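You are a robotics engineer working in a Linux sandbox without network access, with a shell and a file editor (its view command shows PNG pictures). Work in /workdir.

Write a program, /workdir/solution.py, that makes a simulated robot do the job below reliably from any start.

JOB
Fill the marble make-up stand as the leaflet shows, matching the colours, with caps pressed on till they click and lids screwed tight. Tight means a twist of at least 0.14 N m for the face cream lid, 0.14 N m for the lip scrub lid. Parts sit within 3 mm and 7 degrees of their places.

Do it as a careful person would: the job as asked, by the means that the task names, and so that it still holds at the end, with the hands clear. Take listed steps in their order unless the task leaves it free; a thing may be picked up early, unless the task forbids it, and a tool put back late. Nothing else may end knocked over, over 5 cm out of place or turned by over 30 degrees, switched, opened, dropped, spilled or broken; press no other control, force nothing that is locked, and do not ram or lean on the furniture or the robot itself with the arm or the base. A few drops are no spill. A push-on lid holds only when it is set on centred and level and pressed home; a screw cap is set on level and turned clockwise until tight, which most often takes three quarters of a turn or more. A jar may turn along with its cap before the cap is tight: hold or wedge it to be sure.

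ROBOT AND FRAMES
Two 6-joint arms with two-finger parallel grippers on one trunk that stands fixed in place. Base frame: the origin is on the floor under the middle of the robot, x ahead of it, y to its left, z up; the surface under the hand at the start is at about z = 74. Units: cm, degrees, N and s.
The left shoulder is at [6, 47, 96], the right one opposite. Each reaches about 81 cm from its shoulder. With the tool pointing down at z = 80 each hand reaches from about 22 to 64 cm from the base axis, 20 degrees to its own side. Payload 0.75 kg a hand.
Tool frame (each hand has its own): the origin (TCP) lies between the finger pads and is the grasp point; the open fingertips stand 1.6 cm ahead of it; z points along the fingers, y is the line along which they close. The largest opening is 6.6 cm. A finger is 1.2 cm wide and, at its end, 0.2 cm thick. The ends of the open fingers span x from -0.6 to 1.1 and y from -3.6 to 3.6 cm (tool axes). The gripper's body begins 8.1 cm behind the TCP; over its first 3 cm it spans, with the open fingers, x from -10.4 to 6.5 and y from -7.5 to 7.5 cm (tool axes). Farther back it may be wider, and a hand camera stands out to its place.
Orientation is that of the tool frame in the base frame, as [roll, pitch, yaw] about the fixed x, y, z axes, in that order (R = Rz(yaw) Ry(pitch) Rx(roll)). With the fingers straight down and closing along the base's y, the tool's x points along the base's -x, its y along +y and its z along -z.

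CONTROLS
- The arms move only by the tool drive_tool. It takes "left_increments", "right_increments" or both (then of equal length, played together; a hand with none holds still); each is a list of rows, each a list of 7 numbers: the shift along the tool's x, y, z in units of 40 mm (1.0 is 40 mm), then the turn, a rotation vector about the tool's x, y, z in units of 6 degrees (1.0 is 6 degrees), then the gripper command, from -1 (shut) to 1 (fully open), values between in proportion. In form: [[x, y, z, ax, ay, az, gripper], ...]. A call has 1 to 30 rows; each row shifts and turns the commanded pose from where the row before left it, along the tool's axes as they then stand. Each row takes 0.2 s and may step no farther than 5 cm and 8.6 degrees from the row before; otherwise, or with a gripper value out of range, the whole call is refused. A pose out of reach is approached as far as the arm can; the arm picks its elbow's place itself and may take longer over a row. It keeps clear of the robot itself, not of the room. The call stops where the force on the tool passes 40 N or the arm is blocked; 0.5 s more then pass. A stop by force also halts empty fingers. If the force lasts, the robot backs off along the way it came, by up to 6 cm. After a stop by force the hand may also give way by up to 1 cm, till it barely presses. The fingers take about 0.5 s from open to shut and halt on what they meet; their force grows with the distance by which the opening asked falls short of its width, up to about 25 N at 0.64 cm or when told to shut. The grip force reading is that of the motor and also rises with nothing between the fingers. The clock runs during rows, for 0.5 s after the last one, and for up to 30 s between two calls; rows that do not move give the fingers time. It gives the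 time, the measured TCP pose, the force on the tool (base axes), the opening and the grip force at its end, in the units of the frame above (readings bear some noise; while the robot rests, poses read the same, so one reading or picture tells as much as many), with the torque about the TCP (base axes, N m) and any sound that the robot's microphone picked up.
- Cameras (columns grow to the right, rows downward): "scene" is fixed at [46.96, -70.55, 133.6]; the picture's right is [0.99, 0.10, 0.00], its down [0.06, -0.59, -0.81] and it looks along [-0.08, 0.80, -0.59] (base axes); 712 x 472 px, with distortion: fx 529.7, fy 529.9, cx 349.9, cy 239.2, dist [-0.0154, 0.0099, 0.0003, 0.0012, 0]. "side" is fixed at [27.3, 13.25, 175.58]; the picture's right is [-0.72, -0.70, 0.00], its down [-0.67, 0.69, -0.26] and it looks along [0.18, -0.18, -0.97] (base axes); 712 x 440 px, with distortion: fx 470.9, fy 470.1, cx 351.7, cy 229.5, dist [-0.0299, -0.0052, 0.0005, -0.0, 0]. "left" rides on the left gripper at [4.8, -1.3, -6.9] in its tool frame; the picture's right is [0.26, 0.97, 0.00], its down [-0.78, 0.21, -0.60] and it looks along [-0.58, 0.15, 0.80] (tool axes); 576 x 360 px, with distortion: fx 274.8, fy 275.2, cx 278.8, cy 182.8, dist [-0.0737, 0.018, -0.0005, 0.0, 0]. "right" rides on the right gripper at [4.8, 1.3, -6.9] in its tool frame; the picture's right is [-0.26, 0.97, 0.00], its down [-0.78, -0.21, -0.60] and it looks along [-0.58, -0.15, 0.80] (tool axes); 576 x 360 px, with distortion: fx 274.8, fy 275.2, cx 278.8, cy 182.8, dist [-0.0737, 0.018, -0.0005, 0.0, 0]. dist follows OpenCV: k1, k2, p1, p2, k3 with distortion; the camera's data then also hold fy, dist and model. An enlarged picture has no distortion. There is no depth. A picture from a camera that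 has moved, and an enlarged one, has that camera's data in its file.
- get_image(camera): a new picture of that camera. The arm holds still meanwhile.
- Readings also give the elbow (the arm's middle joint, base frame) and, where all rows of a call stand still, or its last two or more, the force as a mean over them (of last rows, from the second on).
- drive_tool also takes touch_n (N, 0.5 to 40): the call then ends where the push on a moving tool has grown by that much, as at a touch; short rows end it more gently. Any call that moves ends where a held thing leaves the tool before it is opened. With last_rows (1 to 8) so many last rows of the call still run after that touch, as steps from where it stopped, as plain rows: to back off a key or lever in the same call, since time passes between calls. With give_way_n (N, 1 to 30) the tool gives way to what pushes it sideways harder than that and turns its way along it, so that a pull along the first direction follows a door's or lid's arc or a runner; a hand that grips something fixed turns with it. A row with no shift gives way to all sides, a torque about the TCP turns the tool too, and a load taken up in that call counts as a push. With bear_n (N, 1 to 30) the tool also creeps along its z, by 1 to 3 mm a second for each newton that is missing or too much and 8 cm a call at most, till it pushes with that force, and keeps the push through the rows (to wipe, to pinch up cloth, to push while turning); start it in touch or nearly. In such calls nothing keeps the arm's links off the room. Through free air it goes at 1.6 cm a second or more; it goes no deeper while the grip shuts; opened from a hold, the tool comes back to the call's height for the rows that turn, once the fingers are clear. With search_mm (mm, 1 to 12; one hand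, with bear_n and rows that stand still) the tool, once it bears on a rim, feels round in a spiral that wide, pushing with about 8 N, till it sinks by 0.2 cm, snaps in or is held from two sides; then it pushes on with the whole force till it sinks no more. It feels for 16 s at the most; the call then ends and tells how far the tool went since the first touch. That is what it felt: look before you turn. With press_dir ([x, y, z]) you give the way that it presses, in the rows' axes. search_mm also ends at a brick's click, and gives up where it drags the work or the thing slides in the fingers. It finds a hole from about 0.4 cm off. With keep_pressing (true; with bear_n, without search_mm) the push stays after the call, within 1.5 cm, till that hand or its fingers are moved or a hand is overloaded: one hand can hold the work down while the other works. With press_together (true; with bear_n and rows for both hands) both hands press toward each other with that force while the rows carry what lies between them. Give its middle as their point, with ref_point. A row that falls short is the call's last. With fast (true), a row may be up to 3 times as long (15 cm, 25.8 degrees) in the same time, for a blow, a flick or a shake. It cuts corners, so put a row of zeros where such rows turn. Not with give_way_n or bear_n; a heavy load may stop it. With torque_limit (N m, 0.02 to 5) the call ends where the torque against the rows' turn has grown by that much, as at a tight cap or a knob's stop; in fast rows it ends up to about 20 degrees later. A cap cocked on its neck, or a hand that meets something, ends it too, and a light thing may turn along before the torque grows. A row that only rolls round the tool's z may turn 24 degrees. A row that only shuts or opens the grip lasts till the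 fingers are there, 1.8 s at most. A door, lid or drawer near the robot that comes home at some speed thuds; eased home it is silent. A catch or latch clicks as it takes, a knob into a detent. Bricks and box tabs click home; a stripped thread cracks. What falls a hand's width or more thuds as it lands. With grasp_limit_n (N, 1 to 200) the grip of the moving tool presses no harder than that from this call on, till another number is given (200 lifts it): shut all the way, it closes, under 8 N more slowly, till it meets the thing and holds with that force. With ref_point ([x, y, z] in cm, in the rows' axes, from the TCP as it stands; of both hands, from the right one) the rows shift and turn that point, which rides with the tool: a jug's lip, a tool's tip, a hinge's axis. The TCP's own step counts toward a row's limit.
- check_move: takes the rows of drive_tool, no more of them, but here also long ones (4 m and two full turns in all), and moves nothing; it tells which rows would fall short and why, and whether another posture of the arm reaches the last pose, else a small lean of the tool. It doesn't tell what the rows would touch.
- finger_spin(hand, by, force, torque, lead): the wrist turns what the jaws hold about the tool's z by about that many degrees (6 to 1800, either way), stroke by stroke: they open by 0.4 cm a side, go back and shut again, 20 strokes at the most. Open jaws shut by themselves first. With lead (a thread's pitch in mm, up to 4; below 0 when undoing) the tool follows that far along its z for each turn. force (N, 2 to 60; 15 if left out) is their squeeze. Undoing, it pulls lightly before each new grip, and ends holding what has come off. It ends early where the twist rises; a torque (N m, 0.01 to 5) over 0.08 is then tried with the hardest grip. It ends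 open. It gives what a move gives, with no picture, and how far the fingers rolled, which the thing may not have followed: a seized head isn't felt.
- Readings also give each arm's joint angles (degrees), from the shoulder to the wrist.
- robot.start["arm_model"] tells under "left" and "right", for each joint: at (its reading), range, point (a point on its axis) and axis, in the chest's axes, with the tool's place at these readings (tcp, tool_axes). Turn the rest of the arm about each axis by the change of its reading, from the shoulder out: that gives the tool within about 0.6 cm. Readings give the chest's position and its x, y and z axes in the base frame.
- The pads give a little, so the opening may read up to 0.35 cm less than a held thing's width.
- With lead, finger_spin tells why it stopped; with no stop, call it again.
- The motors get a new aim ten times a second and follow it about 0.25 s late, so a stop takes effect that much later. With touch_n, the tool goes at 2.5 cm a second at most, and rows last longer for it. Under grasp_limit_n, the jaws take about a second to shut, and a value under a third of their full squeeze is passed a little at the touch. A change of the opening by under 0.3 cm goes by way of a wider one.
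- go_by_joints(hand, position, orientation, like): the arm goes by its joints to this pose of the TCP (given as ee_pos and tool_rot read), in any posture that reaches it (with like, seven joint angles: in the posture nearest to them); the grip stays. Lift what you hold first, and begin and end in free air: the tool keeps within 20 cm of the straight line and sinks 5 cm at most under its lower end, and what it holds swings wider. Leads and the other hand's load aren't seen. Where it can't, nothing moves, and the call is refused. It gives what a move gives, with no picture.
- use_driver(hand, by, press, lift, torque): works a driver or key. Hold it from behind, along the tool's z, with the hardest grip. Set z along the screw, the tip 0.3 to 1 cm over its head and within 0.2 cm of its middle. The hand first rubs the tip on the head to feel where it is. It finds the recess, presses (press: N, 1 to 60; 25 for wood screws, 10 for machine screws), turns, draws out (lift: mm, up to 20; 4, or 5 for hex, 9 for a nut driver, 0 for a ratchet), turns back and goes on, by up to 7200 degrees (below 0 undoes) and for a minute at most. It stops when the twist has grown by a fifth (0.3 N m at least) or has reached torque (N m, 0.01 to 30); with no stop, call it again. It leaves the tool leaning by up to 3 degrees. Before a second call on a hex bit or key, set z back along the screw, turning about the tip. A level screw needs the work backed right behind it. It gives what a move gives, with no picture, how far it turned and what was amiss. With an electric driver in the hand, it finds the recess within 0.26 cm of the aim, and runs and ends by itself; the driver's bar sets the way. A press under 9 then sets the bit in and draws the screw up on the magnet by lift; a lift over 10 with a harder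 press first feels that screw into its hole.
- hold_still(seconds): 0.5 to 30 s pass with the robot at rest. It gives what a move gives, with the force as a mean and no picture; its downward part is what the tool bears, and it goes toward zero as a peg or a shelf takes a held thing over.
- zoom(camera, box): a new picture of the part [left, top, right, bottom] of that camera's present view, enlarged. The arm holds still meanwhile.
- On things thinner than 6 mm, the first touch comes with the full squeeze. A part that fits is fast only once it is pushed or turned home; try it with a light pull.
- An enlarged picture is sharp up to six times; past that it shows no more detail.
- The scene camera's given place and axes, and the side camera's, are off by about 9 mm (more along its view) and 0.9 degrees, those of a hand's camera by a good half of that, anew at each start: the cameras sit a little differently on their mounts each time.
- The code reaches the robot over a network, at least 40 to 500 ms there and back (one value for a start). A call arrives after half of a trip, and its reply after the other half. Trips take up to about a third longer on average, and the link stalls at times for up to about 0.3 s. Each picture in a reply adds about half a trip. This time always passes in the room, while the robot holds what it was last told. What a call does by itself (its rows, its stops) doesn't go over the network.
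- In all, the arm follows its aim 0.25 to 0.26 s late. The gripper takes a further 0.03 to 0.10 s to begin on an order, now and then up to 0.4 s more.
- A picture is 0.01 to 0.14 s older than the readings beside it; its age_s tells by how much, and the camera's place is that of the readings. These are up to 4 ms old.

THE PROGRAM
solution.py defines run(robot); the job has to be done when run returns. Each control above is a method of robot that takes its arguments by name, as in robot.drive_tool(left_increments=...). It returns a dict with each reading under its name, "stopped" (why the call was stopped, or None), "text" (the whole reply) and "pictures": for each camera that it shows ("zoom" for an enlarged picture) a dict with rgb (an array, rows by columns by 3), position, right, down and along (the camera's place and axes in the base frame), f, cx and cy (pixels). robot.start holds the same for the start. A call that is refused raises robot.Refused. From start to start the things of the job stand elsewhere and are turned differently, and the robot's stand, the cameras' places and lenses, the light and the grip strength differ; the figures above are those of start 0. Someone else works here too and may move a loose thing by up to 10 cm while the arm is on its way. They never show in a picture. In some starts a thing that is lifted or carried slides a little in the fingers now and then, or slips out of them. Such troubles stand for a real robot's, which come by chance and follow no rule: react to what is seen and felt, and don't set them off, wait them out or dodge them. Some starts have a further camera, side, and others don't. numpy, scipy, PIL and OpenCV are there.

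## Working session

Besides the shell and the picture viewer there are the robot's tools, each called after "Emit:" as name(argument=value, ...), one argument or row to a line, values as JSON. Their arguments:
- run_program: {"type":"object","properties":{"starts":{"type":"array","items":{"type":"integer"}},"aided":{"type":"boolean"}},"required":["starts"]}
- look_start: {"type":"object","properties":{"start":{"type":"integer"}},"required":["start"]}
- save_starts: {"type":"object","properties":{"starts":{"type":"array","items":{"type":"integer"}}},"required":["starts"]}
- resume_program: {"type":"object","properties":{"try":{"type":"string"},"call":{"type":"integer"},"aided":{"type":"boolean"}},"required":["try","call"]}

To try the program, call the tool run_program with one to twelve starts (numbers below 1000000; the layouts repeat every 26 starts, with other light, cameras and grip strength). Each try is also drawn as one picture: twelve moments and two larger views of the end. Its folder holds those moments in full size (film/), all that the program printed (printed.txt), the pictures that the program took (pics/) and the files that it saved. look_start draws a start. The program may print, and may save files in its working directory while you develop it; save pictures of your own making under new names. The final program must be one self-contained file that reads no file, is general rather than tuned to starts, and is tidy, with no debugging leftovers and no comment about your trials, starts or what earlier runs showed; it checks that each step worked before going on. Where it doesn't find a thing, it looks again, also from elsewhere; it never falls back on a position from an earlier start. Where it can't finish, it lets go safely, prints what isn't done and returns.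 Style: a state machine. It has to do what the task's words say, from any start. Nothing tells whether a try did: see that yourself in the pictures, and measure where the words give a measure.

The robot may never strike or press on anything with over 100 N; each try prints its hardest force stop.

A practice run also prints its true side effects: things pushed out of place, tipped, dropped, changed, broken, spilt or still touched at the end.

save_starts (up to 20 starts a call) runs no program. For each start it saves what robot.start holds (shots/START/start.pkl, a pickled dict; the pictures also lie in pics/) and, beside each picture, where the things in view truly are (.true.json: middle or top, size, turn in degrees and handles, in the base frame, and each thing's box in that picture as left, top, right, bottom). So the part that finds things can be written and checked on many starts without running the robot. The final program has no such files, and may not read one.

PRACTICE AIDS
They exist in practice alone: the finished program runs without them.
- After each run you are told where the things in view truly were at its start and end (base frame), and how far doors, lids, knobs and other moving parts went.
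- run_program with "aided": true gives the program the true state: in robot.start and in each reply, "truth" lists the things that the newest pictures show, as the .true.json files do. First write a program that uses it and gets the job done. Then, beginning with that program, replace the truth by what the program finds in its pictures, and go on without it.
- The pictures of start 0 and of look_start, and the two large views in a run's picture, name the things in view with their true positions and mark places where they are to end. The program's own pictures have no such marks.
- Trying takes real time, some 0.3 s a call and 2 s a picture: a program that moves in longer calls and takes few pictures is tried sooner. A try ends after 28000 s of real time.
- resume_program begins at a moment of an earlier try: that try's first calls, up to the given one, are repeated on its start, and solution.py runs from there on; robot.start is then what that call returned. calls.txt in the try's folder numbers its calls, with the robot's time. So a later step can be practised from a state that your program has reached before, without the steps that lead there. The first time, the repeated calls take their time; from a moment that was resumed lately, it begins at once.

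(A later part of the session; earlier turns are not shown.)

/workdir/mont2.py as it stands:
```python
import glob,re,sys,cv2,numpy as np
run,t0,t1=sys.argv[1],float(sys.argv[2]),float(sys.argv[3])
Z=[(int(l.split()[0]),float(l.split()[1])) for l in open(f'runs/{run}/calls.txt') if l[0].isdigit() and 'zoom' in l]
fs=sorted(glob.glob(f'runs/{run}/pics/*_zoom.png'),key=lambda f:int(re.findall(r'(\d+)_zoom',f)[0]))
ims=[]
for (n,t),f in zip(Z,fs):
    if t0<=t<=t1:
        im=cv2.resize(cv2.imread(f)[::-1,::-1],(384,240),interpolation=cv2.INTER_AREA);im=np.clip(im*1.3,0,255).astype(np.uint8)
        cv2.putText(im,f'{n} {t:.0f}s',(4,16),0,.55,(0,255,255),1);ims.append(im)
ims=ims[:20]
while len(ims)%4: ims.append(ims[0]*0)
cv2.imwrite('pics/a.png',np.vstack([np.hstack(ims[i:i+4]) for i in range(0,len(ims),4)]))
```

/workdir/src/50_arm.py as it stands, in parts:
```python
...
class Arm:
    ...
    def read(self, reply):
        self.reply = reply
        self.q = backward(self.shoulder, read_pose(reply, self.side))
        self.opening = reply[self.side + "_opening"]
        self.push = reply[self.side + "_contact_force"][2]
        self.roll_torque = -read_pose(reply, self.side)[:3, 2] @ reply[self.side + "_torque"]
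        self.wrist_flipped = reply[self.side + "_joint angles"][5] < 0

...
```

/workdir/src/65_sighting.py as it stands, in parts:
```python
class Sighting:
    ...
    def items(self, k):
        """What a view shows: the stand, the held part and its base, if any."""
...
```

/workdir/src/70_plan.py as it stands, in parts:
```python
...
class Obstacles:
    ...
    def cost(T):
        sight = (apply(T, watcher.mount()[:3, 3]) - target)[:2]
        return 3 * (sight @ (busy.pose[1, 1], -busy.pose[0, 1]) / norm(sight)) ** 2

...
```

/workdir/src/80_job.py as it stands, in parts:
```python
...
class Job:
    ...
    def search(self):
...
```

```bash
cd /workdir && python3 - <<'E'
import glob,re,numpy as np,collections
S=collections.defaultdict(list)
for f in sorted(glob.glob('runs/02[015]*/printed.txt')+glob.glob('runs/030*/printed.txt')):
    L=open(f).read().split('\n');part=None;out=[]
    for i,l in enumerate(L):
        m=re.search(r'PICK (\w+ ?\w*) at.* lean (\d+) (left|right) cost.*tilt (-?\d+).*halt (.*)',l)
        if m: part=m.group(1);first=True;tilt=int(m.group(4));fallen=int(m.group(2))>15
        m=re.search(r'held stand .*? slip \[(.*?)\] \[(.*?)\]',l)
        if m and first and not fallen:
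            first=False;v=np.array(m.group(1).split(),float);r=np.array(m.group(2).split(),float)
            t=np.radians(tilt);down=v[2]*np.cos(t)+v[0]*np.sin(t)
            S[part.split()[-1]].append(down)
            if np.linalg.norm(v)>2.8 or abs(r[1])>4: out.append(f'{part} {down:.1f}/{np.linalg.norm(v):.1f}mm {r[1]:.0f}deg')
        if 'left the tool;' in l and l.startswith('!!'): out.append('DROP '+part)
        if 'INHAND' in l and 'INJECTED' not in l: out.append('IH '+l[l.index('~~'):][3:75])
    print(f.split('/')[1],out)
for k,v in S.items(): print(k,len(v),np.percentile(v,[0,5,25,50,75,95,100]).round(1))
E
```

```text
020_start52 ['pink lipstick 3.1/3.1mm -1deg', 'teal pot 4.0/4.3mm -0deg', 'teal pot 3.4/3.4mm -0deg']
020_start53 []
020_start54 ['brush -0.1/5.9mm -1deg']
020_start56 ['teal pot 3.0/3.1mm 2deg', 'brush 1.8/6.1mm -3deg']
020_start58 []
020_start59 ['DROP yellow pot', 'DROP yellow pot', 'brush 1.1/3.5mm -1deg']
020_start61 []
020_start62 []
020_start63 ['brush 1.0/2.9mm -2deg']
020_start64 ['orange lipstick -0.1/9.2mm -0deg', 'DROP orange lipstick', 'orange lipstick 13.4/14.3mm -1deg', 'IH 773.8 CARRY INHAND purple lipstick [-7.5 10.9  5.8] [58.8, -0.1, 88.2] t', 'IH 1066.5 CARRY INHAND red lipstick cap [  2.6 -12.4  -0.3] [35.7, -2.7, 86', 'IH 1425.7 CARRY INHAND pink lipstick cap [-14.1   4.9   6.1] [57.5, 3.9, 86', 'IH 1524.9 CARRY INHAND purple lipstick cap [ -4.4 -11.1   1.7] [56.6, -2.4,', 'brush 1.5/5.2mm -1deg']
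021_start78 ['red cap 2.1/3.0mm -0deg']
021_start80 ['IH 904.5 CARRY INHAND red lipstick cap [ 4.4 11.6 -1.2] [35.7, -0.6, 86.8] ', 'brush 0.5/4.7mm -0deg']
021_start81 ['purple cap 1.6/3.5mm 6deg', 'brush 0.8/3.1mm -1deg']
021_start83 ['brush 0.9/3.3mm -1deg']
021_start85 ['brown cap -2.8/2.9mm -0deg', 'DROP yellow pot', 'brush 0.4/4.9mm -0deg']
021_start86 ['pink lipstick 3.4/3.4mm -1deg', 'purple lipstick 3.3/3.5mm 1deg', 'DROP teal pot', 'brush -0.4/3.0mm -1deg']
021_start88 ['pink cap -0.2/4.3mm -1deg', 'purple cap -2.7/4.3mm 2deg', 'brush 0.9/4.0mm -2deg']
021_start90 ['IH 1705.1 CARRY INHAND pink lipstick cap [-2.6 19.3  7.3] [57.0, 4.6, 86.9]', 'brush 1.8/5.3mm -1deg']
025_start40 ['brush -1.1/6.3mm -1deg', 'brown cap 2.8/3.1mm -0deg', 'DROP yellow pot', 'brush 0.6/4.3mm -2deg']
025_start41 ['IH 818.5 CARRY INHAND red lipstick cap [-7.2  9.6  3. ] [34.5, 1.3, 87.7] t', 'IH 1330.0 CARRY INHAND face cream pot [-7.6 10.3  2.5] [34.1, 2.8, 87.4] ti', 'teal pot 7.3/7.4mm 2deg', 'IH 1833.2 CARRY INHAND lip scrub lid [-7.8 11.7  1.5] [37.3, -0.5, 86.2] ti', 'IH 2169.7 CARRY INHAND powder brush [  7.8 -10.2   8.8] [35.8, -3.1, 89.8] ']
025_start48 ['IH 229.0 CARRY INHAND lip scrub pot [-10.3   4.2   6.4] [49.7, 33.2, 87.4] ', 'IH 405.6 CARRY INHAND orange lipstick [10.  -9.1 -2.7] [57.2, 13.2, 87.9] t', 'IH 722.5 CARRY INHAND brown lipstick [ 14.5 -12.8  -9.9] [58.2, -1.5, 88.1]', 'IH 875.2 CARRY INHAND orange lipstick cap [-0.3 22.6 -0.5] [36.2, -0.7, 87.', 'IH 1272.0 CARRY INHAND brown lipstick cap [ 1.  14.3 -1.2] [58.6, -1.9, 87.', 'IH 1346.1 CARRY INHAND face cream pot [-12.7  11.    4.5] [33.8, 2.4, 87.0]', 'IH 1421.8 CARRY INHAND face cream pot [18.   5.  -3.7] [49.1, 14.1, 87.1] t', 'IH 1516.4 CARRY INHAND lip scrub pot [13.1  3.9 -9.8] [52.3, 3.4, 86.2] til', 'IH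 1859.7 CARRY INHAND lip scrub lid [ 0.  18.6 -1. ] [51.2, 0.0, 85.9] til', 'IH 2125.2 CARRY INHAND powder brush [-5.  10.4  4.9] [50.7, 7.6, 89.0] tilt', 'brush 1.6/4.1mm -0deg']
025_start66 ['brush 0.4/6.6mm -3deg', 'teal lid 5.0/5.0mm 2deg', 'brush 1.7/3.9mm -2deg']
025_start74 ['IH 751.4 CARRY INHAND brown lipstick [ 9.2 -9.1 -7.1] [58.4, -1.5, 88.1] ti', 'IH 911.5 CARRY INHAND orange lipstick cap [ 2.6 16.  -1.1] [36.7, -0.6, 87.', 'IH 1446.1 CARRY INHAND face cream pot [13.   4.3 -2.7] [48.9, 14.2, 86.9] t', 'yellow pot 5.4/6.1mm -2deg', 'IH 1894.8 CARRY INHAND lip scrub lid [ 0.1 12.2 -0.5] [51.1, -0.1, 85.8] ti', 'brush 1.1/3.1mm -2deg']
025_start92 ['IH 260.2 CARRY INHAND powder brush [ 3.5 11.8  5.7] [55.7, -22.6, 89.8] til', 'brush -1.3/7.0mm -1deg', 'IH 2738.4 CARRY INHAND powder brush [ 6.9 -9.6 -2.5] [52.7, -5.5, 88.4] til']
030_start138 ['yellow pot 5.5/5.5mm -1deg']
030_start52 ['yellow lid 4.2/4.4mm -1deg']
030_start53 []
030_start59 ['teal pot 4.5/4.6mm 2deg']
lipstick 151 [-1.4 -0.9 -0.5 -0.   0.3  1.2 13.4]
cap 162 [-2.8 -1.5 -0.3  0.1  0.6  1.5  2.8]
pot 94 [-1.8 -0.5  0.3  0.9  1.5  3.6  7.3]
brush 31 [-1.3 -1.2 -0.7  0.6  1.1  1.8  1.8]
lid 54 [-1.4 -1.  -0.5 -0.2  0.1  0.6  5. ]
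```

```bash
cd /workdir && python3 mont2.py 032_start173 2490 2700
```

```text
(no output)
```

View /workdir/pics/a.png

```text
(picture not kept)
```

```bash
cd /workdir && cmp solution.py old/final_c.py && echo same && sed -n 1444,1466p runs/032_start173/calls.txt && cat > solution.py <<'E'
def show(r):
    for k in ("time_s","right_ee_pos","right_tool_rot","right_contact_force","right_opening","right_joint angles","heard"):
        print(k, r.get(k))
def run(robot):
    show(robot.start)
    r=robot.get_image(camera="scene")
    for t in r.get("truth") or []:
        if "brush" in t["name"] or "stand" in t["name"] or "scrub" in t["name"]:
            print({k:t[k] for k in t if k in ("name","centre","foot_top_z","tilt","yaw")})
    robot.zoom(camera="left",box=[144,0,432,180])
    robot.zoom(camera="right",box=[0,0,576,360])
E
```

```text
same
1444 2536.8 s drive_tool
1445 2537.1 s zoom
1446 2537.6 s zoom
1447 2539.2 s drive_tool
1448 2540.4 s drive_tool
1449 2541.7 s drive_tool
1450 2542.9 s drive_tool
1451 2544.1 s drive_tool
1452 2545.3 s drive_tool
1453 2546.5 s drive_tool
1454 2547.7 s drive_tool
1455 2548.9 s drive_tool
1456 2550.1 s drive_tool
1457 2551.4 s drive_tool
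1458 2552.6 s drive_tool
1459 2553.8 s drive_tool
1460 2555.0 s drive_tool
1461 2556.4 s drive_tool
1462 2558.0 s drive_tool
1463 2559.0 s drive_tool
1464 2559.3 s zoom
1465 2559.8 s zoom
1466 2561.3 s drive_tool
```

Emit:
resume_program(
  try="032_start173",
  call=1460,
  aided=true,
)

```text
start 173: the program ran to its end; ended at 2557 s after 3 calls; force stops 0; side effects: mu brush is still touched; picture: runs/033_start173/film.png
truly, at the start (base frame, cm): marble make-up stand middle [51.6, -4.4, 75.5], turned -106.0 degrees; red lipstick middle [51.8, 14.6, 77.2], turned -86.0 degrees; orange lipstick middle [50.9, 32.1, 77.2], turned -92.0 degrees; pink lipstick middle [37.6, 14.8, 77.2], turned -118.0 degrees; purple lipstick middle [52.3, 24.3, 77.2], turned -94.0 degrees; brown lipstick middle [41.6, 19.7, 77.2], turned -76.0 degrees; face cream pot middle [60.8, -24.4, 75.8], turned -119.0 degrees; lip scrub pot middle [59.9, 17.8, 75.8], turned -119.0 degrees; powder brush middle [68.9, -16.4, 78.1], turned -105.0 degrees; red lipstick cap middle [51.0, -29.7, 75.9], turned -80.0 degrees; orange lipstick cap middle [38.8, -23.9, 75.9], turned -61.0 degrees; pink lipstick cap middle [43.4, -26.7, 75.9], turned -56.0 degrees; purple lipstick cap middle [34.8, -28.5, 75.9], turned -80.0 degrees; brown lipstick cap middle [60.6, -30.1, 75.9], turned -88.0 degrees; face cream lid middle [59.8, 26.5, 74.7], turned -63.0 degrees; lip scrub lid middle [71.8, -24.4, 74.7], turned -117.0 degrees
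truly, at the end (base frame, cm): marble make-up stand middle [51.6, -4.4, 75.5], turned -106.0 degrees; red lipstick middle [58.2, 4.1, 78.6], turned -126.0 degrees; orange lipstick middle [56.9, -0.6, 78.6], turned -149.0 degrees; pink lipstick middle [55.4, -5.5, 78.6], turned -131.0 degrees; purple lipstick middle [54.1, -10.3, 78.6], turned -127.0 degrees; brown lipstick middle [52.7, -15.1, 78.6], turned -98.0 degrees; face cream pot middle [50.6, 3.8, 77.6], turned -17.0 degrees; lip scrub pot middle [46.4, -10.7, 77.6], turned 163.0 degrees; powder brush middle [48.7, -3.4, 80.8], turned -118.0 degrees; red lipstick cap middle [58.2, 4.1, 80.6], turned 12.0 degrees; orange lipstick cap middle [56.9, -0.6, 80.6], turned 56.0 degrees; pink lipstick cap middle [55.4, -5.5, 80.6], turned -121.0 degrees; purple lipstick cap middle [54.1, -10.3, 80.6], turned -146.0 degrees; brown lipstick cap middle [52.7, -15.1, 80.6], turned -96.0 degrees; face cream lid middle [50.6, 3.8, 79.4], turned -173.0 degrees; lip scrub lid middle [46.4, -10.7, 79.4], turned 130.0 degrees
time_s 2555.0
right_ee_pos [48.25, -3.5, 84.88]
right_tool_rot [176.6, 34.1, -168.0]
right_contact_force [1.3, 3.3, 6.0]
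right_opening 3.08
right_joint angles [51.7, 40.8, 0.0, 75.7, -30.5, 38.0, 58.8]
heard None
{'name': 'marble make-up stand', 'centre': [51.6, -4.4, 75.5], 'yaw': -106.0, 'tilt': 0, 'foot_top_z': [74.0, 77.0]}
{'name': 'lip scrub pot', 'centre': [46.4, -10.7, 77.6], 'yaw': 163.0, 'tilt': 0, 'foot_top_z': [75.8, 79.5]}
{'name': 'powder brush', 'centre': [48.6, -3.4, 80.9], 'yaw': -118.0, 'tilt': 2, 'foot_top_z': [76.8, 85.0]}
{'name': 'lip scrub lid', 'centre': [46.4, -10.7, 79.4], 'yaw': 130.0, 'tilt': 0, 'foot_top_z': [78.6, 80.1]}
```

```bash
cd /workdir && cp old/final_c.py solution.py && cmp solution.py runs/032_start179/solution.py && cmp solution.py runs/031_start156/solution.py && echo "identical to the tested version" && python3 -m py_compile solution.py && wc -l solution.py; grep -nE "DEBUG|pickle|open\(|truth|imwrite|[Ss]tart [0-9]" solution.py; awk 'length>120' solution.py | wc -l; cat runs/03[12]_start*/printed.txt | sed 's/, [a-z ]*:/:/; s/ in row.*hand)//' | sort | uniq -c
```

```text
identical to the tested version
2238 solution.py
0
     24 The stand is filled.
      1 back_off: it doesn't go in
      9 pick: it is no longer there
      3 pick: stopped: the held thing left the tool; the commanded pose is now the measured one
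      1 pick: things around it have been moved
```

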